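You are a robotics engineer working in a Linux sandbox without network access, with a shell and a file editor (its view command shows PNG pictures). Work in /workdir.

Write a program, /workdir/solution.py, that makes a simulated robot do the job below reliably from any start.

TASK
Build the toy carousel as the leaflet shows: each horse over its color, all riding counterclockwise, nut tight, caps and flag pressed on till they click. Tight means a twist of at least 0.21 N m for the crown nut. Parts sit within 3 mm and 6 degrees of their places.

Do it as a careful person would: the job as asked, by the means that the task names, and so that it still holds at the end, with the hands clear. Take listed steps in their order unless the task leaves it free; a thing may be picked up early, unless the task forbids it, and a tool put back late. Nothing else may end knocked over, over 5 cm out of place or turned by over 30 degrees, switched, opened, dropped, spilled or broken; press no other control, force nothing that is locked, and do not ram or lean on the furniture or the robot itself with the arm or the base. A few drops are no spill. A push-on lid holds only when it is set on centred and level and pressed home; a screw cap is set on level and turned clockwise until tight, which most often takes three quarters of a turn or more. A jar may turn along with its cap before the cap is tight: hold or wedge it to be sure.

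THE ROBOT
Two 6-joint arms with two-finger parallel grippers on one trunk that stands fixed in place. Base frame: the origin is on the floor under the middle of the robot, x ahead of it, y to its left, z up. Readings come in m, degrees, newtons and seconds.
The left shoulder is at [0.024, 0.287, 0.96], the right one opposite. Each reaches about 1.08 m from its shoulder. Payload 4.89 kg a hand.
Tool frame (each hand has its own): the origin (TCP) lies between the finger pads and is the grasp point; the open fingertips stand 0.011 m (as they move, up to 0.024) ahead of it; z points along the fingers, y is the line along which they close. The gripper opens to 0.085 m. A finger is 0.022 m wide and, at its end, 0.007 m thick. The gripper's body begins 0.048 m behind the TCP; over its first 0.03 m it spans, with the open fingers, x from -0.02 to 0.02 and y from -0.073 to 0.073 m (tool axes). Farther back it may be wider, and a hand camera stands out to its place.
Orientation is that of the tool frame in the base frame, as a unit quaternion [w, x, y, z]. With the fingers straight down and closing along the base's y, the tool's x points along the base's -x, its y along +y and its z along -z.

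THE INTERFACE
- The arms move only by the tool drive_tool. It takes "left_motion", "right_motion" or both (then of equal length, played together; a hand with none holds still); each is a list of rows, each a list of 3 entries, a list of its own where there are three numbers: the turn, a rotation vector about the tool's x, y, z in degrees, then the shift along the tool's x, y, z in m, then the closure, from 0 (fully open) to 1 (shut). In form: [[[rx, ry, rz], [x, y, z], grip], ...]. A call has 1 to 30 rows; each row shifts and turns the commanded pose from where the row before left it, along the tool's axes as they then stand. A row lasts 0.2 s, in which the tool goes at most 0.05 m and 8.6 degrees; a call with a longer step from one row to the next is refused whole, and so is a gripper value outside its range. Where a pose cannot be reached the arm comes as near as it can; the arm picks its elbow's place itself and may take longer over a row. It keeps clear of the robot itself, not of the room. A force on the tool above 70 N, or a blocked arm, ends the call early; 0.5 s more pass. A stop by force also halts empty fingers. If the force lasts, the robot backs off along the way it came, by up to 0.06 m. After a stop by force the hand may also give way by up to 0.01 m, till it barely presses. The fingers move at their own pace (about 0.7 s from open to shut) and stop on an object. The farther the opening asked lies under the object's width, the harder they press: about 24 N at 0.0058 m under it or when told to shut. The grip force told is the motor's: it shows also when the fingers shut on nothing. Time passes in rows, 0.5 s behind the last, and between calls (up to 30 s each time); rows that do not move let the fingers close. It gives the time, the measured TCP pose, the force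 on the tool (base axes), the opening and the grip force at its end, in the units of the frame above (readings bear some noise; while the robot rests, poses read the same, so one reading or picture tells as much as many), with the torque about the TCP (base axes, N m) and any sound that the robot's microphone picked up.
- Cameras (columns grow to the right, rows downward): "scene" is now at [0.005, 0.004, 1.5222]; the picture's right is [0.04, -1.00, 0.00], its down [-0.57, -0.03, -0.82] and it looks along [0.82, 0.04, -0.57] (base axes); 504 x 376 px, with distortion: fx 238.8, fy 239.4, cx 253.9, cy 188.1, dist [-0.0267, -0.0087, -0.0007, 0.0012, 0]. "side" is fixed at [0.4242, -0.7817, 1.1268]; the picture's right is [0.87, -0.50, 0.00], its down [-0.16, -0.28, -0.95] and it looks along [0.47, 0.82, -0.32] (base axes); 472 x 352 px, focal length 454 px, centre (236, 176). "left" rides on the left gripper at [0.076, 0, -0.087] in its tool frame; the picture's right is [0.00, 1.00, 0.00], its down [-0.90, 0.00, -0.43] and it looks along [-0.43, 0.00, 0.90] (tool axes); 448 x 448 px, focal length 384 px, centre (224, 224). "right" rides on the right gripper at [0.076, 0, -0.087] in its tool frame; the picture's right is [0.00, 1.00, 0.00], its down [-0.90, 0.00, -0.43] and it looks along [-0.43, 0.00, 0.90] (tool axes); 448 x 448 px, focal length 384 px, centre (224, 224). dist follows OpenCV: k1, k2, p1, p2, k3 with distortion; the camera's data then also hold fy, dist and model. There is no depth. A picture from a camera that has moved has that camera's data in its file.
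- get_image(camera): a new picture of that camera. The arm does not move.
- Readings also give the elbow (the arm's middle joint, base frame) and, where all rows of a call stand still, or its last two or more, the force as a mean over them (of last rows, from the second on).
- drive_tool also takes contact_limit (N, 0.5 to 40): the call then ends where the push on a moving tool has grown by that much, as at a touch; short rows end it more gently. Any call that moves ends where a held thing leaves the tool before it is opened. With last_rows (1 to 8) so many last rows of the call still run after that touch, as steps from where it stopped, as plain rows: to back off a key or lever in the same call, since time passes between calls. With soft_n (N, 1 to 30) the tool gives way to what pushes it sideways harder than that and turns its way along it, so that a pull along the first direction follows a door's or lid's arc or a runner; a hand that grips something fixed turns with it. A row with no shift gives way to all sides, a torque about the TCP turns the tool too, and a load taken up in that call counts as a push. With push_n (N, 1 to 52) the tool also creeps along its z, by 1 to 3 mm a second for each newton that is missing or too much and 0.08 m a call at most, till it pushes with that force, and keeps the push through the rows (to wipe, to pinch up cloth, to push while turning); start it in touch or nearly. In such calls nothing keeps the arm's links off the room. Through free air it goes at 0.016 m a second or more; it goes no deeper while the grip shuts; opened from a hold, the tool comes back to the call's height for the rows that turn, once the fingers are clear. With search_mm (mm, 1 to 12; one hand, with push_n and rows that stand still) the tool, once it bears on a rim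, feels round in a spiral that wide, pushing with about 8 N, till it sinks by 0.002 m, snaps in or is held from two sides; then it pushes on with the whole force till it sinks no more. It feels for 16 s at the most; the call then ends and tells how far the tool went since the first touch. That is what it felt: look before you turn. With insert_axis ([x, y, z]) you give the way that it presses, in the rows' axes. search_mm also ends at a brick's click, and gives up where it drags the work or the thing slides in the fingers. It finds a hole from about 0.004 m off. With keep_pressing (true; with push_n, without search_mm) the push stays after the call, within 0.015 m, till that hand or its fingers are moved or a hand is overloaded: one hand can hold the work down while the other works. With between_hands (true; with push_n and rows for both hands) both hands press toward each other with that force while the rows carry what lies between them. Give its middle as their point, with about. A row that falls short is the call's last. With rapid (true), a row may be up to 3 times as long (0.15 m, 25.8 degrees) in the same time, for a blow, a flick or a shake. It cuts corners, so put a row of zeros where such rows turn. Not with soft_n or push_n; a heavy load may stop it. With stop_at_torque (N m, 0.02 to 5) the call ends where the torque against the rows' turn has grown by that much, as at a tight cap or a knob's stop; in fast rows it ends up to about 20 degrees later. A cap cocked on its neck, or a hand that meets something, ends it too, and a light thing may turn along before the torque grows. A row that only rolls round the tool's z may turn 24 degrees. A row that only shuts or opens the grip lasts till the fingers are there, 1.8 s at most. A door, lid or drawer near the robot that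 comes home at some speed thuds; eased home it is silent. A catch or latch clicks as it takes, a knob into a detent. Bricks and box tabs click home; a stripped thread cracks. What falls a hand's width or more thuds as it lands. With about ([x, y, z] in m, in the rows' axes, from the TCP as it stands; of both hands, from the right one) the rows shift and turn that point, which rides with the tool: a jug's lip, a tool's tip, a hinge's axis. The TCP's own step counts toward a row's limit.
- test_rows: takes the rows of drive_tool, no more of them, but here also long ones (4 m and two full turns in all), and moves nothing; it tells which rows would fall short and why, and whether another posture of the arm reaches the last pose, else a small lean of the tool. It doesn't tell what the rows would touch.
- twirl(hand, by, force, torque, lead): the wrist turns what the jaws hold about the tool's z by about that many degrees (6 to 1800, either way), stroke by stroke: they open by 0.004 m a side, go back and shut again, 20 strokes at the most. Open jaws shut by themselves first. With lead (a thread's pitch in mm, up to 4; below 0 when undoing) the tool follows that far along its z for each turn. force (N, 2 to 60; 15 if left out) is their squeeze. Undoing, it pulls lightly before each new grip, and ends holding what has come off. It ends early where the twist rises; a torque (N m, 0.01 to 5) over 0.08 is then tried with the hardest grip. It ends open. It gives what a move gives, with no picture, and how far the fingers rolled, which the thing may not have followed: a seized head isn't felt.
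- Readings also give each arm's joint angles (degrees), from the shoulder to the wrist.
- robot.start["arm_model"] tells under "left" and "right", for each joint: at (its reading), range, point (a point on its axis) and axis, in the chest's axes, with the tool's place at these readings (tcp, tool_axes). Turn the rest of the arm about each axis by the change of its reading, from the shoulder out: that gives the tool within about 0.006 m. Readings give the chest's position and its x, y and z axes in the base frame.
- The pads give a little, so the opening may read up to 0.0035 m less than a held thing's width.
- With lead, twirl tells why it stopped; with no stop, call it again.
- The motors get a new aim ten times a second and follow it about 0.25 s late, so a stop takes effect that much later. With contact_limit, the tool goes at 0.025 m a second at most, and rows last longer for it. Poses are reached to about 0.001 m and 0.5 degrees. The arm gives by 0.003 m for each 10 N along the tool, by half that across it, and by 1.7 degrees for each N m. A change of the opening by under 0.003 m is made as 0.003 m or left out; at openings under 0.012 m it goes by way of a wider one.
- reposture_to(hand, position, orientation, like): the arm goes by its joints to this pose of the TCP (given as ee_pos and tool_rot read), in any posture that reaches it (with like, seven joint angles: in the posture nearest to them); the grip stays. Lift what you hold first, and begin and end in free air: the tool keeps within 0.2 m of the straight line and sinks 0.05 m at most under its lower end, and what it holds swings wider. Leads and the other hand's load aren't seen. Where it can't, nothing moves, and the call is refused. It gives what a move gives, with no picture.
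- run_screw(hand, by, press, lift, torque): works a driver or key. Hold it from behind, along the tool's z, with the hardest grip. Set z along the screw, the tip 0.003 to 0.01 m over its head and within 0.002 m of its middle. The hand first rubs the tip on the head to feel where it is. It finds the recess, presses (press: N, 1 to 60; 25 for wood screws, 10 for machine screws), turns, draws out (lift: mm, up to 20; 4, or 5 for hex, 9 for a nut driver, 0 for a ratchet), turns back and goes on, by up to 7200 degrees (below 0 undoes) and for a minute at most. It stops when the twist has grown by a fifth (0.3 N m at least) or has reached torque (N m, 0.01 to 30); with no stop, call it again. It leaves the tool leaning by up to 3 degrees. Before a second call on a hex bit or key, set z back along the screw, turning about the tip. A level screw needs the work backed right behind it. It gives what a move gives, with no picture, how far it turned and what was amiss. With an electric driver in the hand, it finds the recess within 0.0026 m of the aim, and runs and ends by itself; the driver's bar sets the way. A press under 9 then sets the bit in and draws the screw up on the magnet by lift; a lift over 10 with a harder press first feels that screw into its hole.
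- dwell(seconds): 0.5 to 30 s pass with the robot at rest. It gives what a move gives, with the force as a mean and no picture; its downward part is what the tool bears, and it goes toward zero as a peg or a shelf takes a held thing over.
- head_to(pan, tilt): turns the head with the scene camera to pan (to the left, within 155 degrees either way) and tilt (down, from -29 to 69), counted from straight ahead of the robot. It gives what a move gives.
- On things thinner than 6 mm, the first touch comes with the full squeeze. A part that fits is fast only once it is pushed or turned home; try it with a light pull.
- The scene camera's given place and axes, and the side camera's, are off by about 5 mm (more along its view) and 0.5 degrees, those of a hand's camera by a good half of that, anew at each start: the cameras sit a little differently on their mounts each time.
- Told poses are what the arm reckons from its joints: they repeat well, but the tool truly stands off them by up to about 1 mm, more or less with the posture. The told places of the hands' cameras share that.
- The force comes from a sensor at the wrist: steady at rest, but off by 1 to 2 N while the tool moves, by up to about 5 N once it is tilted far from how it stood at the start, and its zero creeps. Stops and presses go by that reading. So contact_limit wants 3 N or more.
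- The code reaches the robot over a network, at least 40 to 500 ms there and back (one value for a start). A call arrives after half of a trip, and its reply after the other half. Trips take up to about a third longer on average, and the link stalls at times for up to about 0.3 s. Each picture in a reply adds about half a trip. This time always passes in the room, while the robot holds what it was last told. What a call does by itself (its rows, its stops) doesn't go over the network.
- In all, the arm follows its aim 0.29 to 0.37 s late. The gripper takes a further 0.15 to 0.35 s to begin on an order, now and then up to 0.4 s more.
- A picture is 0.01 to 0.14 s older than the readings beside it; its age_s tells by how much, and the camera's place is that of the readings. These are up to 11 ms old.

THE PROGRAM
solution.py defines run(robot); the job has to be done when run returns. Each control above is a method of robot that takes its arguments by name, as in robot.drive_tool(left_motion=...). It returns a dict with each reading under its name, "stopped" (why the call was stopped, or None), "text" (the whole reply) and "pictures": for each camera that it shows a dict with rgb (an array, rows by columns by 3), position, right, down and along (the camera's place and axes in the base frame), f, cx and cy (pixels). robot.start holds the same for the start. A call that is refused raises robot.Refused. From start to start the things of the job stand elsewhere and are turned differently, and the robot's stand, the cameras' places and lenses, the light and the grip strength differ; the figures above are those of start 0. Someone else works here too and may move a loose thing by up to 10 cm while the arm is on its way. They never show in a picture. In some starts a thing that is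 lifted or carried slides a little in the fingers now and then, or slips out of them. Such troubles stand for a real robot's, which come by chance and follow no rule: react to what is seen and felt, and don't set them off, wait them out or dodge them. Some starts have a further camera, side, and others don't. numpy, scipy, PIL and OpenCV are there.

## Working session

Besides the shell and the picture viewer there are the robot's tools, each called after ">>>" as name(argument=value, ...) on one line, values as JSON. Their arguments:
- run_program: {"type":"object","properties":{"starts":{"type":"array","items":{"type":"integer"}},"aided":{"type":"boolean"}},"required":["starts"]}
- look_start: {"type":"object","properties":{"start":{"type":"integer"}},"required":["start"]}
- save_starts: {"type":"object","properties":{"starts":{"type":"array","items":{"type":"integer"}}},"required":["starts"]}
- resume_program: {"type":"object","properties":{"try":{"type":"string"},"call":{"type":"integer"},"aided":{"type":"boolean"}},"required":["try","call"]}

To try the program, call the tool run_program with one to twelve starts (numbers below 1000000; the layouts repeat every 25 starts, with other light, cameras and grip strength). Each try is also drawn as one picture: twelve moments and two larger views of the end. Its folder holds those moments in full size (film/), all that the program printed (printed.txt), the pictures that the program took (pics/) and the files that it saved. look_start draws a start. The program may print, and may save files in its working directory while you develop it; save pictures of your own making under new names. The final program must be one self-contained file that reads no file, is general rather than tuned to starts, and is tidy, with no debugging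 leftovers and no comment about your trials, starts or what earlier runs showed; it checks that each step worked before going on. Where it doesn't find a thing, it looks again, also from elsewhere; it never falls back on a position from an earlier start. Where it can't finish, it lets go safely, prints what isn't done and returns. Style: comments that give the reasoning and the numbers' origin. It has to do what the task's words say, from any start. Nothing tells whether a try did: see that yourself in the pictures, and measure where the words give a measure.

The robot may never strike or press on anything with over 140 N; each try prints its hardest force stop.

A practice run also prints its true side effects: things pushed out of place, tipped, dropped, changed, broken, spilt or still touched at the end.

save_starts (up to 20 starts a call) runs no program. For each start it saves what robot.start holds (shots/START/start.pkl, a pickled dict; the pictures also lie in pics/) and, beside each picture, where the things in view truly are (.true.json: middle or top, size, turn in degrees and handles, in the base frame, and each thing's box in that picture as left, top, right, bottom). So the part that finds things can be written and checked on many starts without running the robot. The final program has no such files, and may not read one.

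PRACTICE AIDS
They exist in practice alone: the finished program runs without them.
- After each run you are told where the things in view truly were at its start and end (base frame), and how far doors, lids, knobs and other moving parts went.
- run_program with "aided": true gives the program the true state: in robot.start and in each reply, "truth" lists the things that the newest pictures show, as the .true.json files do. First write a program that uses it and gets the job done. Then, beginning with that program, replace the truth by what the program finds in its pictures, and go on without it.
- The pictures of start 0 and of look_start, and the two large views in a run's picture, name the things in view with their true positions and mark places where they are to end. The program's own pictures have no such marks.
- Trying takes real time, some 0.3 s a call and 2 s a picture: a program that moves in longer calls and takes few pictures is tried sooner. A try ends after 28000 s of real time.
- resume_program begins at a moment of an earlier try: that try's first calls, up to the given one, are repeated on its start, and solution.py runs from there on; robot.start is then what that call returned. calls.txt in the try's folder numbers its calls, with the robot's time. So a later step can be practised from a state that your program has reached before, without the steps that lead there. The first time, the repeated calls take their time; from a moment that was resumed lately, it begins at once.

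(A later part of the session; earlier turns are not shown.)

```bash
cd /workdir; cat src/e_plan.py
```

```text
# ---------------------------------------------------------------------------------------
# Planning: which hand takes a part how, and by which way it goes.
# ---------------------------------------------------------------------------------------

# Where the pads may meet each kind of part (mm): the point, the part's width there, the turns
# that the closing line may have from the part's y, and how far the tips may go past the point.
# The first hold is the best: a pole along the pads' whole length doesn't turn in them. The
# pennant stands aslant between them, so that the camera doesn't see it edge on.
ACROSS, EITHER_WAY, ENDWISE = [(0, 0, 0)], [(0, 0, 0), (0, 0, 180)], [(90, 0, 0), (-90, 0, 0)]
HOLDS = {
    'column': [((0, 0, 94), 38, ACROSS, (10,))],
    'pole': [((0, 0, 77), 7.8, ACROSS, (17,)), ((0, 0, 93), 7.8, ACROSS, (12,))],
    'horse': [((x, 0, 30), 16, EITHER_WAY, (8,)) for x in (0, -21, 21)],
    'cap': [((0, 0, 8), 17.5, ACROSS, (4, 2.5))],
    'canopy': [((0, 0, 52), 29.7, ACROSS, (7, 5, 3))],
    'nut': [((0, 0, 7.5), 27, ACROSS, (5, 3.5, 2))],
    'flag': [((0, 0, 8), 19, [(0, 0, 25), (0, 0, 205)], (4, 2.5))],
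    'deck': [((0, 0, 168), 7.5, [(0, 0, turn) for turn in range(0, 360, 20)], (10,))],
}
# Further holds for a fallen part: wherever it lies free along its length, cap and nut by their
# ends, and a horse by chest and tail, by rump and hind feet, or by the head.
LYING_HOLDS = {
    'column': [((0, 0, z), 38, ACROSS, (10,)) for z in (72, 52, 28)],
    'pole': [((0, 0, 49), 14.3, ACROSS, (5, 3.5, 2))]
    + [((0, 0, z), 7.8, ACROSS, (9, 5)) for z in (97, 70, 20)],
    'horse': [((-5, 0, 15), 63, [(0, 0, 90), (0, 0, -90)], (8, 5, 3)),
              ((-22, 0, 19.5), 39, ENDWISE, (6, 3)),
              ((23, 0, 54), 16, EITHER_WAY, (6, 3))],
    'cap': [((0, 0, 8.2), 16.5, ENDWISE, (4, 2.5))],
    'nut': [((0, 0, 6.3), 12.6, ENDWISE, (7, 4))],
}
ROOM = 14 * MM          # the fingers go down this much wider than the part (or half that),
RELEASE = 9 * MM        # and let go by this much
STEEPEST = 56           # degrees from straight down; beyond it the wrist nears the table
SLANT = 0.55            # the sine of how far the closing line may be off level
HEADINGS = np.arange(0, 360, 10.0)
STRAYS = 0.1            # how far someone else may move a thing
GOOD = 12               # a plan that costs less has room to spare


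class Move:
    """One carry: the arm, the part's pose in its tool frame, the part's width between the
    pads, how wide the fingers go down round it, and its pose afterwards."""

    def __init__(self, cost, part, arm=None, grasp=None, width=None, opening=None, to=None):
        self.cost, self.part, self.arm = cost, part, arm
        self.grasp, self.width, self.opening, self.to = grasp, width, opening, to
        self.is_relay = False


def cheapest(moves):
    return min(filter(None, moves), key=lambda move: move.cost, default=None)


def grasps(kind, upright):
    """Yields, for each hold and turn of the closing line, the part's width, the line's direction,
    and tool poses in the part's frame (pitches about the line x spots on the pads) with costs."""
    holds = HOLDS[kind] + ([] if upright else LYING_HOLDS.get(kind, []))
    for rank, (point, width, turns, depths) in enumerate(holds):
        x, depth = np.array(list(product((0, -3, 3, -6, 6), depths))).T
        cost = abs(x) / 12 + (depths[0] - depth) / 4 + 3 * (rank > 0)
        on_pad = pose(place=-np.c_[x * MM, 0 * x, fingertip(width * MM) - depth * MM])
        pitched = tool_at(np.zeros(3), 0, np.arange(-172.5, 181, 7.5))[:, None] @ on_pad
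        for line in pose(turns, np.array(point) * MM):
            yield width * MM, line[:3, 1], line @ pitched, cost


def level_spins(part, T, line):
    """Groups of turns about the bore by which a part at T is held with the closing line fairly
    level; within a group the hand leans alike."""
    if not has_heading(part, T):
        return [HEADINGS]
    spins = np.zeros(1)
    if part.kind != 'horse' and not is_upright(T) and abs(line[2]) < 0.5:
        spins = bearing(T[2, :2]) - bearing(line) + np.arange(0, 360, 45)
    return spins[abs(spin(spins)[:, :3, :3] @ line @ T[2, :3]) < SLANT, None]


def balls_of(part, T):
    return np.c_[put(T, part.shape.balls[:, :3]), part.shape.balls[:, 3]]


class Planner:
    """Knows where the things are, and finds poses and ways among them."""

    def __init__(self, robot):
        self.arms = [Arm(robot, 'left'), Arm(robot, 'right')]
        self.parts = make_kit()
        self.deck, self.canopy, self.rack = self.parts[:3]
        self.table = 0.74       # a usual table's height, till the cameras have measured it
        self.caution = []       # further posts, where unseen things may stand
        self.squeeze = 0.0      # how far the hand may press in between the parts on the deck
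        self.cells = grid((0.4, -0.8), (1.1, 0.8), 0.01)
        self.bare = np.zeros(self.cells.shape[:2], bool)    # cells that showed the table's top

    def kind(self, kind):
        return [part for part in self.parts if part.kind == kind]

    def relocate(self, part, T):
        """A part takes along what it carries."""
        for rider in self.parts:
            if rider.on is part:
                rider.pose = T @ inv(part.pose) @ rider.pose
        part.pose = T

    def set_on(self, part):
        """A part's pose on the carousel: at its seat, or short of it if it is not yet fast."""
        short = 0 if part.fast else STEPS[part.kind][2] * MM
        return self.deck.pose @ seat_of(part.kind, part.disc) @ shift(z=short)

    def pole_at(self, T):
        """The mounted pole that a part at T is on, in a list; it passes between the fingers."""
        return [pole for pole in self.kind('pole')
                if pole.on is self.deck and norm(pole.pose[:2, 3] - T[:2, 3]) < 0.01]

    def posts(self, *without):
        without = [*without, *(arm.load for arm in self.arms)]
        return np.vstack([np.zeros((0, 4)), *self.caution] + [
            p.posts() - (0, 0, 0, self.squeeze * (p.on is self.deck)) for p in self.parts
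            if p.pose is not None and p not in without and (p.on is None or p.on not in without)])

    def gaps(self, arm, joints, balls, posts):
        """The least gap to things and to the table, for each posture."""
        T, links = arm.posture(joints)
        centres = np.concatenate([put(T, balls[:, :3]), links], -2)
        radii = np.r_[balls[:, 3], np.full(links.shape[-2], 0.07)]
        return clearance(centres, radii, posts), (centres[..., 2] - radii).min(-1) - self.table

    def rate(self, arm, T, openings, posts, rise=0.0, margin=1.5 * MM):
        """The cost of tool poses: inf where the arm can't stand there or rise from there."""
        joints, above = arm.joints(T), arm.joints(moved(T, rise * UP))
        tilt = 180 - lean(T)
        # The other arm waits beyond 0.45 m on its own side, and a wall may be near.
        wrist = -arm.side * (T[:, 1, 3] - arm.hand * T[:, 1, 2])
        fine = (arm.reaches(joints) & arm.reaches(above) & (tilt < STEEPEST + 1.5 - margin / MM)
                & (abs(joints[:, 5] - above[:, 5]) < 90) & (wrist > -0.28) & (wrist < 0.72))
        cost = np.full(len(T), np.inf)
        if fine.any():
            balls = np.vstack([hand_balls(w) for w in openings])
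            gap, floor = self.gaps(arm, joints[fine], balls, posts)
            elbow = np.minimum(joints[fine, 2], above[fine, 2] + 5)
            # A camera on the upper side of a leaning hand sees little past the held part.
            cost[fine] = np.where(
                (gap > margin) & (floor > margin - 0.3 * MM),
                (tilt[fine] / 35) ** 2 + 2 * np.maximum(T[fine, 2, 0], 0)
                + (np.maximum(32 - elbow, 0) / 14) ** 2 + (np.maximum(9 - gap / MM, 0) / 4) ** 2
                + (joints[fine, 5] / 200) ** 2 + np.maximum(-wrist[fine], 0) * 3, np.inf)
        return cost

    def best_pose(self, T, openings, posts, rise):
        """The arm and the one of the tool poses T that suit best; None if there are none."""
        cost = np.array([self.rate(arm, T, openings, posts, rise) for arm in self.arms])
        arm, index = np.unravel_index(cost.argmin(), cost.shape)
        return (self.arms[arm], T[index]) if np.isfinite(cost.min()) else None

    def carry(self, part, start, to, rise):
        """The best way to take a part from the pose start to the pose to in one grasp.
        rise is how far above its new place it has to come in."""
        around, others = (self.posts(part, *self.pole_at(T)) for T in (start, to))
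        if part.kind != 'flag':     # a finger that meets its pennant only rolls it over
            around = np.vstack([around, part.posts(start) - (0, 0, 0, 2 * MM * (lean(start) > 8)),
                                *(p.posts() for p in self.parts if p.on is part)])
        floors = np.maximum(put(np.array([start, to]), part.shape.corners)[..., 2].min(1),
                            self.table) + 1.5 * MM
        best = Move(np.inf, part)
        for width, line, holds, costs in grasps(part.kind, is_upright(start)):
            pads, taken = hand_balls(width)[:15], level_spins(part, start, line)
            # Only a round part may end turned about its bore in another way than it was.
            pairs = (zip(taken, taken) if has_heading(part, shift()) else
                     product(taken, level_spins(part, to, line)))
            for one, other in pairs:
                picks, places = start @ spin(one), to @ spin(other)
                ends = np.array([picks[0], places[0]])[:, None, None] @ holds
                slant = abs(ends[:, 0, 0, 2, 1])
                # The pads keep off what the part rests on, so it may be let go up to 4 mm high.
                lows = (put(ends, pads[:, :3])[..., 2] - pads[:, 3]).min(-1)
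                high = np.maximum(floors[1] - lows[1], 0)
                fine = ((lows[0] > floors[0]) & (high < 4 * MM) & (slant.max() < SLANT)
                        & (lean(ends).min(0) > 180 - STEEPEST))
                own = np.where(fine, costs + high / (3 * MM) + 10 * slant @ slant, np.inf)
                for i, j in enumerate(own.argmin(1)):
                    hold, stops = holds[i, j], moved(places, high[i, j] * UP)
                    for arm, room in product(self.arms, (ROOM, ROOM / 2)):
                        cost = own[i, j] + GOOD * (room < ROOM)
                        if cost >= best.cost:
                            continue
                        a = self.rate(arm, picks @ hold, (width + room,), around, 0.05)
                        if cost + a.min() >= best.cost:
                            continue
                        b = self.rate(arm, stops @ hold, (width, width + RELEASE), others, rise)
                        if part.kind == 'cap':
                            # Seen along its horse, a pole's tip is hidden or hard to make out.
                            b += 3 * ((stops @ hold)[:, :3, 1] @ to[:3, 1]) ** 8
                        cost, turn = cost + a.min() + 1.5 * b.min(), spin(one[a.argmin()])
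                        if cost < best.cost:
                            best = Move(cost, part, arm, inv(turn @ hold), width, width + room,
                                        stops[b.argmin()] @ inv(turn))
        return best if best.arm else None

    def can_take(self, part):
        return self.carry(part, part.pose, part.pose, 0) is not None

    def over_rod(self, deck_pose, height):
        """Upright tool poses on the rod's axis, with the tips that far over the table."""
        return tool_at(deck_pose[:3, 3] + (height + fingertip(27 * MM)) * UP, HEADINGS)

    def is_near(self, deck_pose, elbow):
        """Whether an arm stands upright over the rod with its elbow still bent by that much."""
        poses = self.over_rod(deck_pose, ROD_END.height - 10 * MM)
        return any((arm.reaches(joints) & (joints[:, 2] > elbow)).any()
                   for arm in self.arms for joints in [arm.joints(poses)])

    def is_table(self, point):
        return self.bare[norm(self.cells - point[:2]) < 0.02].any()

    def spots(self, part, reserved=()):
        """Some places on the table for a part that are free, also of the reserved posts; those
        that both arms reach well come first."""
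        room = part.shape.radius + 0.02
        cells = self.cells[cv2.distanceTransform(np.uint8(self.bare), cv2.DIST_L2, 5) > room * 100]
        for x, y, _, radius in [*self.posts(part), *reserved]:
            cells = cells[norm(cells - (x, y)) > radius + room + 0.01]
        cells, spots = cells[np.argsort(norm((cells - (0.66, 0)) * (1.5, 1)))], []
        while len(cells) and len(spots) < 5:
            spots.append(np.r_[cells[0], self.table])
            cells = cells[norm(cells - cells[0]) > 0.07]
        return spots

    def relay(self, part, to, rise):
        """A carry to a stop on the table, from which the part gets on: there it changes hands,
        or is taken anew. A fallen part is stood up; if need be it is first laid on its side,
        or let go so aslant that it topples there."""
        T = part.pose
        if not (self.can_take(part) and self.carry(part, to, to, rise)):
            return None
        move = None if part.kind == 'pole' else self.stopover(part, stood_up(T), to, rise)
        if move or part.kind == 'canopy' or is_upright(T) and part.kind != 'pole':
            return move
        side = stood_up(T, T[2, :3] * (part.kind != 'horse', 1, 0) + (0, 1e-6, 0))
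        move = self.stopover(part, side, to, rise)
        if move is None and not is_upright(T):
            move = self.aside(part, T @ pose(turn_of(inv(T) @ side) / 3))
        return move

    def stopover(self, part, rest, to, rise):
        """The best carry to a free spot where the part rests like that, at any heading."""
        best = None
        # Three stops should do; if it takes more, other spots are tried.
        for spot in self.spots(part)[part.stops // 3 % 4:]:
            for heading in range(0, 360, 30) if has_heading(part, rest) else [0]:
                stop, onward = set_down(part.shape, spin(heading) @ rest, spot), (to, rise)
                if not is_upright(stop) and part.kind != 'pole':
                    onward = set_down(part.shape, stood_up(stop), spot), 0.03
                first = self.carry(part, part.pose, stop, 0.03)
                second = first and self.carry(part, stop, *onward)
                if second:
                    first.cost += second.cost + 4
                    first.is_relay, best = True, cheapest([best, first])
            if best and best.cost < GOOD + 10:
                break
        return best

    def direct(self, part, to, rise):
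        """A carry straight to the carousel. A hold that turns a part over is shallow, so it
        is used there only for a pole, which can't be stood up elsewhere."""
        if is_upright(part.pose) or part.kind == 'pole':
            return self.carry(part, part.pose, to, rise)
        return None

    def in_the_way(self, part, T, margin):
        """The loose things that would be within margin of a part at T, the nearest first."""
        own = part.posts(T)
        gaps = {p: (norm(own[:, None, :2] - posts[:, :2]) - own[:, 3:] - posts[:, 3]).min()
                for p in self.parts if p is not part and p.on is None for posts in [p.posts()]}
        return sorted((p for p in gaps if gaps[p] < margin), key=gaps.get)

    def aside(self, part, rest, reserved=()):
        """The best carry to any free spot, where the part is let go like that."""
        spots = self.spots(part, reserved)[:3] if self.can_take(part) else []
        move = cheapest(self.carry(part, part.pose, set_down(part.shape, T, spot), 0.03)
                        for spot in spots for T in turned(part, rest)[::3])
        if move:
            move.cost, move.is_relay = move.cost + 3 * GOOD, True
        return move

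    def would_help(self, part, thing, T):
        """Whether the part could be taken if the thing were at T."""
        was = thing.pose
        self.relocate(thing, T)
        helps = self.can_take(part)
        self.relocate(thing, was)
        return helps

    def make_room(self, part):
        """A carry of something else that keeps the hands from a part: of a small thing to a
        free spot, or of the deck, with all that is on it, the least way that helps."""
        deck, blind = self.deck, []
        for thing in self.in_the_way(part, part.pose, 0.1):
            if thing.kind in STEPS and (move := self.aside(thing, thing.pose)):
                if self.would_help(part, thing, move.to):
                    return move
                blind.append(move)
        if not self.canopy.on and 0.1 < norm((part.middle() - deck.pose[:3, 3])[:2]) < 0.3:
            for far, way in product((0.04, 0.08, 0.12), spin(HEADINGS[::3])[:, :3, 0]):
                T = moved(deck.pose, far * way)
                if (self.is_near(T, 17) and self.is_table(T[:3, 3] + 0.12 * way)
                        and not self.in_the_way(deck, T, 4 * MM) and self.would_help(part, deck, T)
                        and (move := self.carry(deck, deck.pose, T, 0.03))):
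                    return move
        return blind[0] if blind else None

    def stroke(self, part):
        """A stroke of the shut fingers that pushes a part out to where it can be taken: the
        arm, and the tool's poses at both ends. None if there is none."""
        was, balls, posts = part.pose, balls_of(part, part.pose), self.posts(part)
        floor = max(put(was, part.shape.corners)[:, 2].min(), self.table)
        heart = np.r_[put(was, part.shape.heart[None])[0, :2], floor + 3 * MM]
        tips = np.concatenate([tool_at(heart, HEADINGS, tilt) for tilt in (0, 20, 35, 50, -20)])
        tips = tips @ shift(z=-fingertip(0))
        tips = moved(tips, abs(tips[:, 2, :1]) * 11 * MM * UP)      # half a fingertip's width
        for length in (0.04, 0.08):
            strokes = []
            for way in spin(HEADINGS[::2])[:, :3, 0]:
                steps = np.linspace(0, length, 5)[:, None] * way
                gaps = clearance(balls[:, :3] + steps[:, None], balls[:, 3], posts)
                # The table has to go on well beyond, as the part may roll.
                if (gaps.min() < min(gaps[0], 3 * MM) - 1.5 * MM
                        or not self.is_table(heart + (length + 0.07) * way)):
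                    continue
                back = way * ((balls[:, :3] - heart) @ way - balls[:, 3] - 15 * MM).min()
                for arm in self.arms:
                    cost = self.rate(arm, moved(tips, back), (0,), self.posts(), 0.05)
                    for step in steps[1:] + 8 * MM * way:
                        cost += self.rate(arm, moved(tips, back + step), (0,), posts, 0.05)
                    strokes.append((cost.min(), arm, moved(tips[cost.argmin()], back), way))
            for cost, arm, start, way in sorted(strokes, key=lambda stroke: stroke[0]):
                if np.isfinite(cost) and self.would_help(part, part, moved(was, length * way)):
                    return arm, start, moved(start, (length + 8 * MM) * way)
        return None

    def viewpoint(self, arm, target, distance, heading=0.0, tilt=0.0):
        """A tool pose whose camera looks at target from about that far; None if there is
        none. The heading counts from the direction in which the arm reaches out."""
        T = tool_at(target, bearing(target - arm.base) + heading, tilt)
        farther = distance + np.array([0, 0.03, 0.06, 0.1, 0.14])[:, None]
        T = T @ pose(place=-CAMERA_PLACE - CAMERA_AXIS * farther)
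        fine = np.isfinite(self.rate(arm, T, (WIDE_OPEN,), self.posts(), margin=15 * MM))
        return T[fine][0] if fine.any() else None

    def climb(self, arm, T, height):
        """Postures that raise the tool: straight up as far as the arm reaches, and from
        there by the shoulder alone, which swings it up and a little back."""
        count = int(np.ceil(height / 0.03))
        joints = arm.joints(moved(np.repeat(T[None], count + 1, 0),
                                  np.linspace(0, height, count + 1)[:, None] * UP))
        for i in range(1, count + 1):
            if not arm.reaches(joints[i]) or abs(joints[i] - joints[i - 1]).max() > 30:
                swing = np.degrees(height / count / (arm.upper + arm.fore))
                joints[i] = joints[i - 1] - swing * np.array([0, 1, 0, 1, 0, 0])
        return joints

    def raised(self, arm, T, height):
        return arm.posture(self.climb(arm, T, height)[-1])[0]

    def route(self, arm, goal, opening):
        """Tool poses up, and from there across and down to goal, no higher than it takes to
        pass everything by 12 mm. What slips out of the fingers then doesn't fall far."""
        balls = [hand_balls(arm.opening), hand_balls(opening)]
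        balls = np.vstack(balls + ([balls_of(arm.load, arm.grasp)] if arm.load else []))
        posts = np.vstack([self.posts()] + [p.posts() + (0, 0, 0, STRAYS) for p in self.parts
                                            if p.lost and p.pose is not None])
        if np.isnan(arm.joints(np.array([arm.aim, goal]))).any():
            raise Trouble('a pose is out of reach')
        heights = (0, 0.02, 0.045, 0.075, 0.11, 0.15, 0.2, 0.26, 0.32)
        ups, downs = ([(h, joints) for h in heights for joints in [self.climb(arm, T, h)]
                       if np.min(self.gaps(arm, joints[-1], balls, posts)) > 12 * MM]
                      for T in (arm.aim, goal))
        for _, up, down in sorted(((a + 1.1 * b, up, down[::-1]) for a, up in ups
                                   for b, down in downs), key=lambda way: way[0]):
            across = arm.sweep(up[-1], down[0])
            way = np.linspace(up[-1], down[0], 3 * len(across) + 1)
            if np.min(self.gaps(arm, way, balls, posts)) > 12 * MM:
                # A row of rest at each corner keeps the lagging arm from cutting it.
                rising = arm.through([*up[1:], *up[1:][-1:]], arm.aim)
                return rising, arm.through([*across, *down[:-1][:1], *down[1:]],
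                                           (rising or [arm.aim])[-1])
        raise Trouble('there is no free way')

    def go(self, arm, goal, opening=None):
        """Move an arm, with the other one out of the way."""
        for other in self.arms:
            if other is not arm:
                self.park(other)
        self.travel(arm, goal, arm.opening if opening is None else opening)

    def park(self, arm):
        """Beside the table's front corner, where the other arm doesn't come."""
        place = np.array([0.48, -0.52 * arm.side, 1.04])
        if norm(arm.aim[:3, 3] - place) > 0.02:
            self.travel(arm, tool_at(place), arm.opening)

    def travel(self, arm, goal, opening):
        rising, onward = self.route(arm, goal, opening)
        if opening != arm.opening:
            # The fingers move only once they are clear of what they have let go.
            if rising:
                arm.play(rising, rest=0)
            arm.set_opening(opening)
            rising = []
        arm.play(rising + onward)
```

```bash
cd /workdir; cat src/f_look.py
```

```text
# ---------------------------------------------------------------------------------------
# Keeping track: every picture is checked against all that should show in it.
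# ---------------------------------------------------------------------------------------

# Tool poses (x, y to the arm's own side, height over the table, heading, tilt) from which a
# hand's camera takes in its half of all that the arms can reach.
LOOKOUTS = ((0.66, 0.14, 0.32, 0, 0), (0.66, 0.44, 0.32, 0, 0), (0.83, 0.42, 0.31, 10, 8),
            (0.82, 0.15, 0.31, -10, 8))
# Headings and tilts that see the deck from all sides, for finding the camera's error.
AROUND = ((-80, 0), (-45, 25), (0, 35), (45, 25), (80, 0), (0, 0))
# No loose part stands taller than 0.115 m.
UNKNOWN_GROUND = np.array([0.8, 0, 0.115, 0.8])


class Lookout:
    def __init__(self, robot, world):
        self.robot, self.world = robot, world

    def others(self, *without):
        return [(p.shape, p.pose) for p in self.world.parts
                if not (p.lost or p in without or p.on and p.on.lost)]

    def anchor(self):
        """The part by which the carousel is seen from above."""
        return self.world.canopy if self.world.canopy.on else self.world.deck

    def snap(self, arm):
        picture = arm.listen(self.robot.get_image(camera=arm.name))['pictures'][arm.name]
        arm.idle_force = arm.read('wrist_force')
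        view = View(picture, arm.eye, arm.read('gripper_width'))
        arm.eye.note(arm.measured(), view.told)
        if arm.eye.table_colour is None:
            arm.eye.learn_table(view.rgb)
        arm.aim = moved(arm.aim, view.tool[:3, 3] - arm.aim[:3, 3])
        cells = self.world.cells
        pixels = view.project(np.dstack([cells, np.full(cells.shape[:2], self.world.table)]))
        is_table = view.sample(view.odds[..., :1], pixels)[..., 0] > 0.6
        self.world.bare |= view.inside(pixels) & is_table
        return view

    def set_level(self, arm):
        """The arms' heights differ by a millimetre or two; all go by the one at work."""
        world = self.world
        for part in world.parts:
            if part.pose is not None:
                part.pose = moved(part.pose, (arm.eye.table_height - world.table) * UP)
        world.table = arm.eye.table_height

    def look(self, arm, *closely):
        """Take a picture and bring all poses up to date. The anchor and the parts named are
        measured; for other loose things it is enough that they are still there."""
        self.set_level(arm)
        view, anchor = self.snap(arm), self.anchor()
        view.fits = {}
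        if arm.load:
            self.measure_grasp(view, arm)
        loose = [p for p in self.world.parts if p.on is None and p is not self.world.deck]
        for part in dict.fromkeys([anchor, *closely, *loose]):
            if not (part.lost or part is arm.load or part.on and part.on.lost) and view.shows(part):
                self.track(view, part, part is anchor or part in closely)
        for part in self.world.parts:
            if part.lost and not part.fallen:
                self.spot(part, [view])
        return view

    def refit(self, view, part, T, reach=16):
        """The part's fit near T, with the play that it has where it is. One picture tells
        little along its line of sight, so heights are taken from what the part rests on."""
        world, others, pivot = self.world, self.others(part), None
        if part is self.anchor():
            # This height is left a little free, so that the errors of arm and camera are
            # the same for the carousel as for the part in the hand.
            T = moved(T, (world.table - world.deck.pose[2, 3]) * UP)
            free = slack(part, T, 3, 0.8)
        elif part.on is world.rack:
            free, pivot = freedom((1.3, 1.3, 0), (0.5, 0.5, 0)), T[:3, 3]
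        elif part.on is world.deck:
            seat = world.deck.pose @ seat_of(part.kind, part.disc)
            T = moved(stood_up(T), np.r_[seat[:2, 3] - T[:2, 3], 0])
            free = slack(part, T, 0.7, 1.5 * (part.kind == 'nut'))
            if part.disc:
                # A pole leans by up to 3 degrees in its hole, with all that is on it.
                free = freedom((1.5, 1.5, 8 * has_heading(part, T)), (0.4, 0.4, 0))
                pivot = (world.deck.pose @ SEATS[part.disc])[:3, 3] + 20 * MM * UP
        else:
            free = slack(part, T, 4, 0)
        # A horse on its pole can swing all the way round, and a flag roll as it is taken.
        swings = part.kind == 'flag' or part.kind == 'horse' and part.on is world.deck
        fits = []
        for turn in sorted(range(-150, 181, 30), key=abs) if swings else [0]:
            fits.append(Fit([view], part.shape, T @ spin(turn), others, free, reach, pivot))
            if fits[-1].support > (0.9 if part.kind == 'flag' else 0.6) or fits[0].share < 0.4:
                break
        # A pennant seen edge on has no outline to be wrong with, so more edges count for more.
        return max(fits, key=lambda fit: fit.agreement * fit.count ** 0.3)

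    def track(self, view, part, closely):
        world = self.world
        if not closely:
            outline = Outline(view, part.shape, part.pose, self.others(part), 4)
            if outline.share < 0.6 or outline.support(part.pose)[0] > 0.45:
                return
        fit = view.fits[part] = self.refit(view, part, part.pose, 16 if closely else 10)
        if part is self.anchor():
            if fit.support > (0.5 if fit.count > 50 else 0.85) and fit.count > 20:
                world.relocate(world.deck, fit.pose @ inv(part.pose) @ world.deck.pose)
            elif fit.support < 0.4 and fit.count > 50:
                part.lost = True
        elif fit.support > 0.55 and fit.share > 0.3:
            world.relocate(part, fit.pose)
        elif fit.support < 0.35 and fit.share > 0.5 and fit.count > 20:
            part.lost = part.on is not world.deck

    def measure_grasp(self, view, arm):
        """Where the held part truly is: as it was taken, or else slid down and turned about
        the closing line. A held pole mirrors what lies under it, so it is placed by feel."""
        part, closing = arm.load, view.tool[:3, 1]
        axes = np.transpose([np.cross(closing, UP), closing, UP])
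        others, fits = self.others(part), []
        for slid in (0, 4, 11) if part.kind != 'pole' else ():
            free = freedom((0.5, 5 if slid else 1.5, 0.7), (0.7, 0.5, 3 if slid else 0.5), axes)
            fits.append(Fit([view], part.shape, moved(view.tool @ arm.taken, -slid * MM * UP),
                            others, free, 16, view.tool[:3, 3]))
            if fits[-1].support > 0.65 and fits[-1].strain < 3.5:
                break
        best = max(fits, key=lambda fit: fit.agreement - fit.strain ** 2 / 200, default=None)
        if best:
            view.fits[part] = best
        if best and best.support > 0.5:
            arm.grasp = inv(view.tool) @ best.pose
        self.world.relocate(part, view.tool @ arm.grasp)

    def rod_top(self, view):
        """The rod's tip. The canopy has some play on the rod, so where it stands in for the
        deck the tip is measured on its own."""
        T = self.world.deck.pose
        if view and self.world.canopy.on:
            fit = Fit([view], ROD_END, T, self.others(self.world.deck),
                      freedom((0, 0, 0), (0.7, 0.7, 0.4)), 6)
            T = fit.pose if fit.support > 0.6 and fit.count > 20 else T
        return put(T, ROD_END.height * UP[None])[0]

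    def spot(self, part, views):
        """Search pictures for a part that stands or lies as it did before, but elsewhere."""
        world = self.world
        if part.kind == 'pole' and (part.pose is None or is_upright(part.pose)):
            return False
        carousel = part is world.canopy and part.on
        level = world.table + (STEPS['canopy'][0] * MM if carousel else 0)
        rests = FLAG_RESTS if part.kind == 'flag' else [shift()]
        if part.pose is not None and not is_upright(part.pose):
            rests = [part.pose]
        for view in views:
            fit = search([view], part, self.others(part), level, rests,
                         15 if part is world.deck and part.pose is None else 0)
            if fit:
                self.found(part, fit.pose)
                return True
        return False

    def found(self, part, T):
        world = self.world
        if part is world.rack and part.pose is None:
            for pole, hole in zip(world.kind('pole'), RACK_HOLES):
                pole.pose, pole.on = T @ hole, part
        if part.pose is None:
            part.pose = T
        elif part is world.rack and T[:3, 0] @ part.pose[:3, 0] < 0:
            world.relocate(part, T @ spin(180))     # its two ends look alike
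        elif part is world.canopy and part.on:
            world.relocate(world.deck, moved(world.deck.pose, T[:3, 3] - part.pose[:3, 3]))
        else:
            world.relocate(part, T)
        for other in world.parts:
            if other is part or other.on is part:
                other.lost = other.fallen = False

    def visit(self, arm, target, distance, heading=0.0, tilt=0.0):
        """Bring the arm's camera to bear on a point, if it can get there."""
        T = self.world.viewpoint(arm, target, distance, heading, tilt)
        if T is not None:
            self.world.go(arm, T, WIDE_OPEN)
        return T is not None

    def tour(self, arm):
        """Goes through the arm's lookouts, yielding at each."""
        for x, y, z, heading, tilt in LOOKOUTS:
            place = (x, -arm.side * y, self.world.table + z)
            self.world.go(arm, tool_at(place, -arm.side * heading, tilt), WIDE_OPEN)
            yield

    def survey(self):
        """Each hand finds its camera's error on the deck, then the parts on its side."""
        world = self.world
        world.caution = [UNKNOWN_GROUND + (0, 0, world.table, 0)]
        for arm in world.arms[::-1]:
            self.adjust(arm)
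            views = [self.snap(arm) for _ in self.tour(arm)]
            for part in world.parts:
                if part.lost:
                    self.spot(part, views)
        world.caution = []
        self.find_lost()

    def adjust(self, arm):
        """Calibrates a camera. The views keep wide of the rod and must all agree, as the deck
        may be moved meanwhile."""
        world, deck = self.world, self.world.deck
        for _ in range(4):
            deck.lost = True
            if not any(self.spot(deck, [self.snap(arm)]) for _ in self.tour(arm)):
                continue
            world.caution[1:], views = [deck.posts() + (0, 0, 0, STRAYS)], []
            for heading, tilt in AROUND:
                if self.visit(arm, deck.pose[:3, 3] + DECK_TOP * UP, 0.29, heading, tilt):
                    views.append(self.snap(arm))
                    if Fit(views[-1:], DECK, deck.pose, [], slack(deck, deck.pose, 6, 6),
                           16).support < 0.55:
                        break
            else:
                T, support = calibrate(arm.eye, views, deck.pose)
                if support > 0.65:
                    arm.eye.table_height = T[2, 3]
                    self.set_level(arm)
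                    deck.pose = T
                    return
            arm.eye.error = shift()
        raise Trouble('the deck was not found')

    def find_lost(self):
        """Find all that isn't where it was, the carousel first. Meanwhile the hands stay high."""
        world = self.world
        while lost := [part for part in [self.anchor(), *world.parts] if part.lost]:
            world.caution = [UNKNOWN_GROUND + (0, 0, world.table, 0)]
            try:
                self.find(lost[0])
            finally:
                world.caution = []

    def show(self, point, distance, heading, tilt):
        """The arm that was brought to look at a point; None if neither can."""
        for arm in sorted(self.world.arms, key=lambda arm: norm(point - arm.base)):
            if self.visit(arm, point, distance, heading, tilt):
                return arm
        return None

    def inspect(self, parts):
        """Measure parts on the deck, from as many sides as it takes to see each one well."""
        parts = sorted(parts, key=lambda part: -part.pose[0, 3])
        for heading, tilt in ((0, 10), (50, 10), (-50, 10), (0, 0), (25, 25), (-25, 25)) * 2:
            arm = parts and self.show(parts[0].middle(), 0.22, heading, tilt)
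            if arm:
                fits = self.look(arm, *parts).fits
                if self.anchor().lost:
                    raise Trouble('the carousel is not where it was')
                parts = [part for part in parts if part not in fits
                         or fits[part].support < 0.6 or fits[part].share < 0.6]

    def find(self, part):
        """Look for a part round where it was, from several sides, then all over the table."""
        def sights():
            if part.pose is not None:
                near = np.r_[part.middle()[:2], self.world.table + 0.03]
                for heading, tilt in ((0, -10), (70, 0), (-70, 0), (0, 20)):
                    yield self.show(near, 0.33, heading, tilt)
            for arm in self.world.arms:
                yield from (arm for _ in self.tour(arm))

        for arm in filter(None, sights()):
            view = self.look(arm)
            is_loose = part.kind in STEPS and part.on is not self.world.deck
            if part.lost and is_loose and not self.is_seated(part, view):
                self.examine(part, view)
            if not part.lost:
                return
        raise Trouble(f'the {part.name} was not found')

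    def is_seated(self, part, view):
        """A part that slipped when it was on its pin already has slid down to its seat."""
        deck = self.world.deck
        is_taken = any(p.on is deck and p.disc == part.disc for p in self.world.kind(part.kind))
        if is_taken or part.pose is None or norm(part.pose[:2, 3] - deck.pose[:2, 3]) > 0.1:
            return False
        part.on = deck
        fit = self.refit(view, part, self.world.set_on(part))
        if fit.support > 0.6 and fit.share > 0.4:
            part.pose, part.lost, part.fallen, deck.lost = fit.pose, False, False, False
        else:
            part.on = None
        return not part.lost

    def examine(self, part, view):
        """A fallen part may lie in any way, also on or against other things. One picture can't
        tell how, so a likely patch of its colour is looked at from three sides."""
        world, others, shape = self.world, self.others(part), part.shape
        for blob in stray_blobs(view, part, others, world.table)[:4]:
            # It is a little above what its line of sight would meet without it.
            (colour,), (distance,) = view.trace(blob[None], others)
            level = view.camera[2, 3] + view.rays(blob)[2] * distance
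            if colour != 'stripes':
                level = np.clip(level, world.table, world.table + DECK_TOP)
            hints = [Fit([view], shape, T, others, freedom((10, 10, 10), (4, 4, 12)), 16)
                     for T in guesses(view, part, others, blob, level, attitudes(part), 6)]
            hints = [fit for fit in hints if min(fit.support, fit.ground, fit.share + 0.1) > 0.4]
            if not hints:
                continue
            heart = put(max(hints, key=lambda fit: fit.agreement).pose, shape.heart[None])[0]
            arms = (self.show(heart, 0.2 + shape.radius, heading, tilt)
                    for heading, tilt in ((0, 0), (65, 15), (-65, 15), (30, 25), (-30, 25)))
            views = [self.snap(arm) for arm in islice(filter(None, arms), 3)]
            fit = tumbled((views + [view])[:3], part, others, heart)
            if fit.support > 0.55:
                self.found(part, self.settled(part, fit.pose))
                part.on = None
                return

    def settled(self, part, T):
        """A measured pose, made exact where it is clear how the part must stand."""
        # The column's ends look alike; carried toward the deck, it topples that way.
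        onward = unit((self.world.deck.pose - T)[:3, 3] * (1, 1, 0))
        if part.kind == 'column' and T[:3, 2] @ (UP + onward) < 0:
            T = T @ shift(z=COLUMN.height) @ pitch(180)
        if np.radians(lean(T)) * part.shape.radius < 2 * MM:
            T = stood_up(T)
        # Heights are measured to 2 or 3 mm, so what is that near the table rests on it.
        gap = put(T, part.shape.corners)[:, 2].min() - self.world.table
        return moved(T, -gap * UP) if gap < 3.5 * MM else T
```

```bash
cd /workdir; sed -n 1,330p src/g_job.py
```

```text
# ---------------------------------------------------------------------------------------
# The job.
# ---------------------------------------------------------------------------------------

HOVER = 0.06            # the hand looks at a part from this far above its grasp,
ABOVE = 0.025           # and at a pin with the part held this far above it
CREEP = 2 * MM          # a row's step where a touch is due: it then ends at under 10 N
TOUCH = 4               # N; the force reading is off by 1 to 2 N in motion
HARDEST = 56            # N; push fits take 45 N at the most
TWIST = 0.3             # N m; well over the 0.21 asked, as the reading is off by about 0.05
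PITCH = 1.25            # mm, of the rod's thread
FASTENED = ('cap', 'nut', 'flag')
SEARCHED = ('pole', 'nut', 'flag')      # these are held stiffly enough to be rubbed about
# Offsets for a part that has caught: a widening spiral whose steps cross its middle.
PECKS = np.array([k ** 0.6 * np.array([np.cos(2.6 * k), np.sin(2.6 * k), 0])
                  for k in range(10)]) * 0.9 * MM


class Job:
    def __init__(self, robot):
        self.robot = robot
        self.world = Planner(robot)
        self.lookout = Lookout(robot, self.world)
        self.deck = self.world.deck
        self.bend = 15          # degrees that an elbow is to have left with the hand over the rod
        self.is_true = False    # the horses were seen to stand right, and nothing hit them since

    def mounted(self, kind):
        return [part for part in self.world.kind(kind) if part.on is self.deck]

    def build(self):
        """Go on step by step. After trouble, look and try anew, a dozen times for each part."""
        self.lookout.survey()
        troubles = Counter()
        for _ in range(150):
            try:
                self.empty_hands()
                self.find_lost()
                if self.advance():
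                    return
            except (Trouble, self.robot.Refused) as trouble:
                print(f'Trouble: {trouble}')
                done = sum(part.on is self.deck for part in self.world.parts)
                troubles[done] += 1
                if troubles[done] > 11:
                    raise
        raise Trouble('no headway')

    def advance(self):
        """Work at the first of the leaflet's steps that isn't done. True when all are."""
        if not self.bring_near():
            return False
        for kind in STEPS:
            if kind == 'canopy' and not self.true_up():
                return False
            if not self.mount_next(kind):
                return False
        return True

    def find_lost(self):
        """What is nowhere to be seen may have got under the canopy."""
        try:
            self.lookout.find_lost()
        except Trouble:
            if not self.uncover():
                raise
            self.lookout.find_lost()

    # -- Taking and setting down --------------------------------------------------------

    def reach_for(self, move):
        """Hover over the part till it is seen to lie still, then go down round it."""
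        world, arm, part = self.world, move.arm, move.part
        for _ in range(3):
            before = part.pose
            world.go(arm, moved(part.pose @ inv(move.grasp), HOVER * UP), move.opening)
            self.lookout.look(arm, part)
            if part.lost or part.on and part.on.lost:
                raise Trouble(f'the {part.name} is not where it was')
            if part.kind != 'horse' and not is_upright(before):
                # However far it is seen to be rolled, the closing line stays level.
                roll = spin(turn_of(inv(before) @ part.pose)[2])
                move.grasp, move.to = move.grasp @ roll, move.to @ roll
            if norm(part.pose[:3, 3] - before[:3, 3]) < 4 * MM:
                break
        else:
            raise Trouble(f'the {part.name} keeps moving')
        T = part.pose @ inv(move.grasp)
        posts = world.posts(part, *world.pole_at(part.pose))
        if np.isinf(world.rate(arm, T[None], (move.opening,), posts, margin=0)):
            raise Trouble(f'the {part.name} has to be taken in another way')
        self.descend(arm, T)

    def descend(self, arm, T):
        arm.play(arm.line(moved(T, 0.03 * UP), 0.02))
        if arm.play(arm.line(T, 4 * MM), touch=TOUCH + 1) and arm.aim[2, 3] > T[2, 3] + 3 * MM:
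            raise Trouble('the fingers met something on their way down')

    def pick(self, move):
        arm, part = move.arm, move.part
        self.reach_for(move)
        arm.set_opening(0)
        width = arm.read('gripper_width')
        if not 0.8 * move.width - 1.5 * MM < width < move.width + 4 * MM:
            arm.set_opening(move.opening)
            part.lost = part.fallen = part.kind in STEPS
            raise Trouble(f'the fingers missed the {part.name}')
        # The pads centre the part and square it up; what is left of the arm's error is a
        # turn about the closing line and a shift across it.
        error = inv(arm.measured()) @ part.pose @ inv(move.grasp)
        arm.taken = pose(turn_of(error) * (0, 1, 0), error[:3, 3] * (1, 0, 1)) @ move.grasp
        arm.load, arm.grasp, arm.width = part, arm.taken, width
        arm.origin, part.on = (part.pose, part.on), None

    def release(self, arm):
        part = arm.load
        self.world.relocate(part, arm.measured() @ arm.grasp)
        arm.load = None
        arm.set_opening(min(arm.width + RELEASE, WIDE_OPEN))

    def put_down(self, arm, to):
        """Lower the held part till the table takes it."""
        world, part = self.world, arm.load
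        to = moved(to, (world.table - put(to, part.shape.corners)[:, 2].min()) * UP)
        world.go(arm, moved(to @ inv(arm.grasp), 0.03 * UP))
        self.lookout.look(arm)
        T = to @ inv(arm.grasp)
        arm.play(arm.line(moved(T, 0.03 * UP)))
        arm.play(arm.line(moved(T, -3 * MM * UP), CREEP), touch=TOUCH)
        self.release(arm)
        part.stops += 1
        world.relocate(part, moved(part.pose, (to[2, 3] - part.pose[2, 3]) * UP))
        part.lost = part.fallen = not is_upright(to)      # it may roll or topple
        # A part that was turned over may overhang the fingers, so they leave along their length.
        back = arm.aim @ shift(z=-0.04)
        if arm.reaches(arm.joints(back)):
            arm.play(arm.line(back, 0.015))

    def transfer(self, move):
        self.is_true &= move.part is not self.deck
        self.pick(move)
        self.put_down(move.arm, move.to)

    def put_away(self, arm):
        """Lay the held part on a free spot, as it was taken; a pole goes back in the rack."""
        world, part = self.world, arm.load
        was, holder = arm.origin
        if holder is world.rack and not holder.lost:
            world.go(arm, moved(was @ inv(arm.grasp), 0.04 * UP))
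            view = self.lookout.look(arm)
            if not holder.lost and self.lower(arm, was, moved(was, 19 * MM * UP), view.tool):
                self.release(arm)
                part.on = holder
                return
        T = stood_up(was) if is_upright(was) else was
        stops = [set_down(part.shape, spin(heading) @ T, spot)
                 for spot in world.spots(part) for heading in range(0, 360, 45)]
        cost = world.rate(arm, np.reshape(stops, (-1, 4, 4)) @ inv(arm.grasp),
                          (arm.width, arm.width + RELEASE), world.posts(), 0.03, -3 * MM)
        if not np.isfinite(cost).any():
            raise Trouble(f'there is no place to put the {part.name} down')
        self.put_down(arm, stops[cost.argmin()])
        part.lost = part.fallen = part is not self.deck     # it may have been seen wrongly

    def empty_hands(self):
        """After trouble: note what has fallen, and put away what is still held."""
        for arm in self.world.arms:
            part = arm.load
            if part and arm.holds():
                self.put_away(arm)
            elif part:
                T = arm.measured() @ arm.grasp
                T = set_down(part.shape, T, np.r_[T[:2, 3], self.world.table])
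                self.world.relocate(part, T)
                arm.load, part.lost, part.fallen = None, True, part is not self.deck
                self.is_true &= norm((T - self.deck.pose)[:2, 3]) > part.shape.radius + 0.2
                self.robot.dwell(seconds=2)     # it may still be rolling
                arm.set_opening(min(arm.width + RELEASE, WIDE_OPEN))

    # -- Mounting -------------------------------------------------------------------------

    def mount_next(self, kind):
        """Mount one more part of a kind, or make the last one fast. True when all are done."""
        world = self.world
        for part in self.mounted(kind):
            if kind in FASTENED and not part.fast and part.tries < (7 if kind == 'nut' else 3):
                if kind != 'flag' or not self.set_right(part):
                    part.tries += 1
                    (self.tighten if kind == 'nut' else self.press)(part)
                return False
        loose = [part for part in world.kind(kind) if part.on is not self.deck]
        if not loose:
            return True
        move, disc = self.choose(kind, loose)
        if move is None:
            if self.bend < 45 and all(map(world.can_take, loose)):
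                self.bend += 10     # it is their places that no hand gets to
            else:
                self.set_free(loose)
            return False
        if kind == 'canopy' and not move.is_relay:
            # Once held, it hides the whole carousel from the camera.
            if self.lookout.visit(move.arm, self.deck.pose[:3, 3] + 0.12 * UP, 0.24):
                self.lookout.look(move.arm)
        self.pick(move)
        move.part.disc = disc
        if move.is_relay:
            self.put_down(move.arm, move.to)
        else:
            self.insert(move.arm, move.to)
        return False

    def choose(self, kind, loose):
        """The next carry. The far discs come first, while nothing stands before them."""
        world, deck = self.world, self.deck
        taken = [part.disc for part in self.mounted(kind)]
        discs = [None] if len(world.kind(kind)) == 1 else sorted(
            (c for c in COLOURS if c not in taken), key=lambda c: -(deck.pose @ SEATS[c])[0, 3])
        rise, plans = (STEPS[kind][1] + 15) * MM, []
        for way, disc in product((world.direct, world.relay), discs):
            move = cheapest(way(part, deck.pose @ seat_of(kind, disc), rise)
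                            for part in loose if kind != 'horse' or part.colour == disc)
            plans += [(move, disc)] if move else []
            if move and move.cost < GOOD + 10 * move.is_relay:
                break
        return min(plans, key=lambda plan: plan[0].cost, default=(None, None))

    def set_free(self, parts):
        """No hand gets at these parts: push one out, or else take away what hems it in."""
        if any(map(self.shove, parts)):
            return
        move = next(filter(None, map(self.world.make_room, parts)), None)
        if move:
            self.transfer(move)
        elif not (self.uncover() or self.pluck(parts)):
            for part in parts:
                part.lost = part.fallen = True      # it may have been seen wrongly
            raise Trouble(f'no way was found to bring a {parts[0].kind} to its place')

    def shove(self, part):
        """Push a part out of a tight place. Tells whether there was a way."""
        world, before = self.world, part.pose
        stroke = part.nudges < 3 and not world.can_take(part) and world.stroke(part)
        if not stroke:
            return False
        part.nudges += 1
        arm, start, end = stroke
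        world.go(arm, moved(start, HOVER * UP), 0.0)
        self.lookout.look(arm)
        if not part.lost and norm((part.pose - before)[:3, 3]) < 4 * MM:
            self.descend(arm, start)
            arm.play(arm.line(end, 5 * MM), touch=2 * TOUCH)
            part.pose = moved(part.pose, (arm.aim - start)[:3, 3])
            part.lost = part.fallen = True
        return True

    def pluck(self, parts):
        """Fetch a part out from among those on the deck, which yield: the horses swing, and a
        pole's tip goes 5 mm either way. Tells whether there was a way."""
        self.world.squeeze = 8 * MM
        try:
            move = cheapest(self.world.aside(part, part.pose) for part in parts)
            if move:
                self.transfer(move)
            return bool(move)
        finally:
            self.world.squeeze = 0.0

    def uncover(self):
        """Take the canopy off again, if no nut holds it. Tells whether it did."""
        canopy = self.world.canopy
        is_loose = canopy.on and not canopy.lost and not self.mounted('nut') and canopy.stops < 6
        move = is_loose and self.world.aside(canopy, canopy.pose)
        if move:
            self.is_true = False
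            self.pick(move)
            move.arm.nudge(STEPS['canopy'][1] * MM * UP, 5 * MM)
            self.put_down(move.arm, move.to)
        return bool(move)

    def target(self, part, to, view):
        """The held part's pose at its seat, and where it first meets the pin's tip or the
        hole. A round part keeps the heading of the pose to."""
        seat = self.deck.pose @ seat_of(part.kind, part.disc)
        if part.shape.is_round:
            seat = moved(to, seat[:3, 3] - to[:3, 3])
        if part.disc is None:
            seat = moved(seat, np.r_[self.lookout.rod_top(view)[:2] - seat[:2, 3], 0])
        entry = moved(seat, STEPS[part.kind][1] * MM * UP)
        for pole in self.world.pole_at(seat):
            entry[:2, 3] = put(pole.pose, POLE.height * UP[None])[0, :2]
        return seat, entry

    def hover(self, arm, to):
        """Hold the part over its entry, so high that the pin still shows past it, and look
        till it is seen to be there. Gives the seat, the entry and the tool's pose."""
        world, part = self.world, arm.load
        seat, entry = self.target(part, to, None)
        for _ in range(4):
            # If the carousel was moved, a round part may have to be turned to suit the arm.
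            turns = wrap(HEADINGS) if part.shape.is_round else np.zeros(1)
            cost = abs(turns) / 4 + world.rate(
                arm, seat @ spin(turns) @ inv(arm.grasp), (arm.width, arm.width + RELEASE),
                world.posts(*world.pole_at(seat)), entry[2, 3] - seat[2, 3], 0)
            if np.isinf(cost.min()):
                raise Trouble(f'the {part.name} does not get to its place as it is held')
            turn = spin(turns[cost.argmin()])
            T = moved(entry @ turn, ABOVE * UP) @ inv(arm.grasp)
            if norm(T[:2, 3] - arm.aim[:2, 3]) < 0.01 and norm(turn_of(inv(T) @ arm.aim)) < 8:
                arm.play(arm.line(T, 0.01))
            else:
                world.go(arm, T)
            view = self.lookout.look(arm, *world.pole_at(seat))
            if self.lookout.anchor().lost:
                raise Trouble('the carousel is not where it was')
            held = view.fits.get(part)
            if held and held.support < 0.45 and held.count > 60 and part.tries < 2:
                part.tries += 1
                raise Trouble(f'the {part.name} has slid too far in the fingers')
            seat, entry = self.target(part, seat @ turn, view)
            if (norm(part.pose[:2, 3] - entry[:2, 3]) < 3 * MM
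                    and norm(turn_of(inv(part.pose) @ entry)) < 1.5):
                break
        return seat, entry, view.tool

    def insert(self, arm, to):
        part = arm.load
        part.clicks = self.clicks()
```

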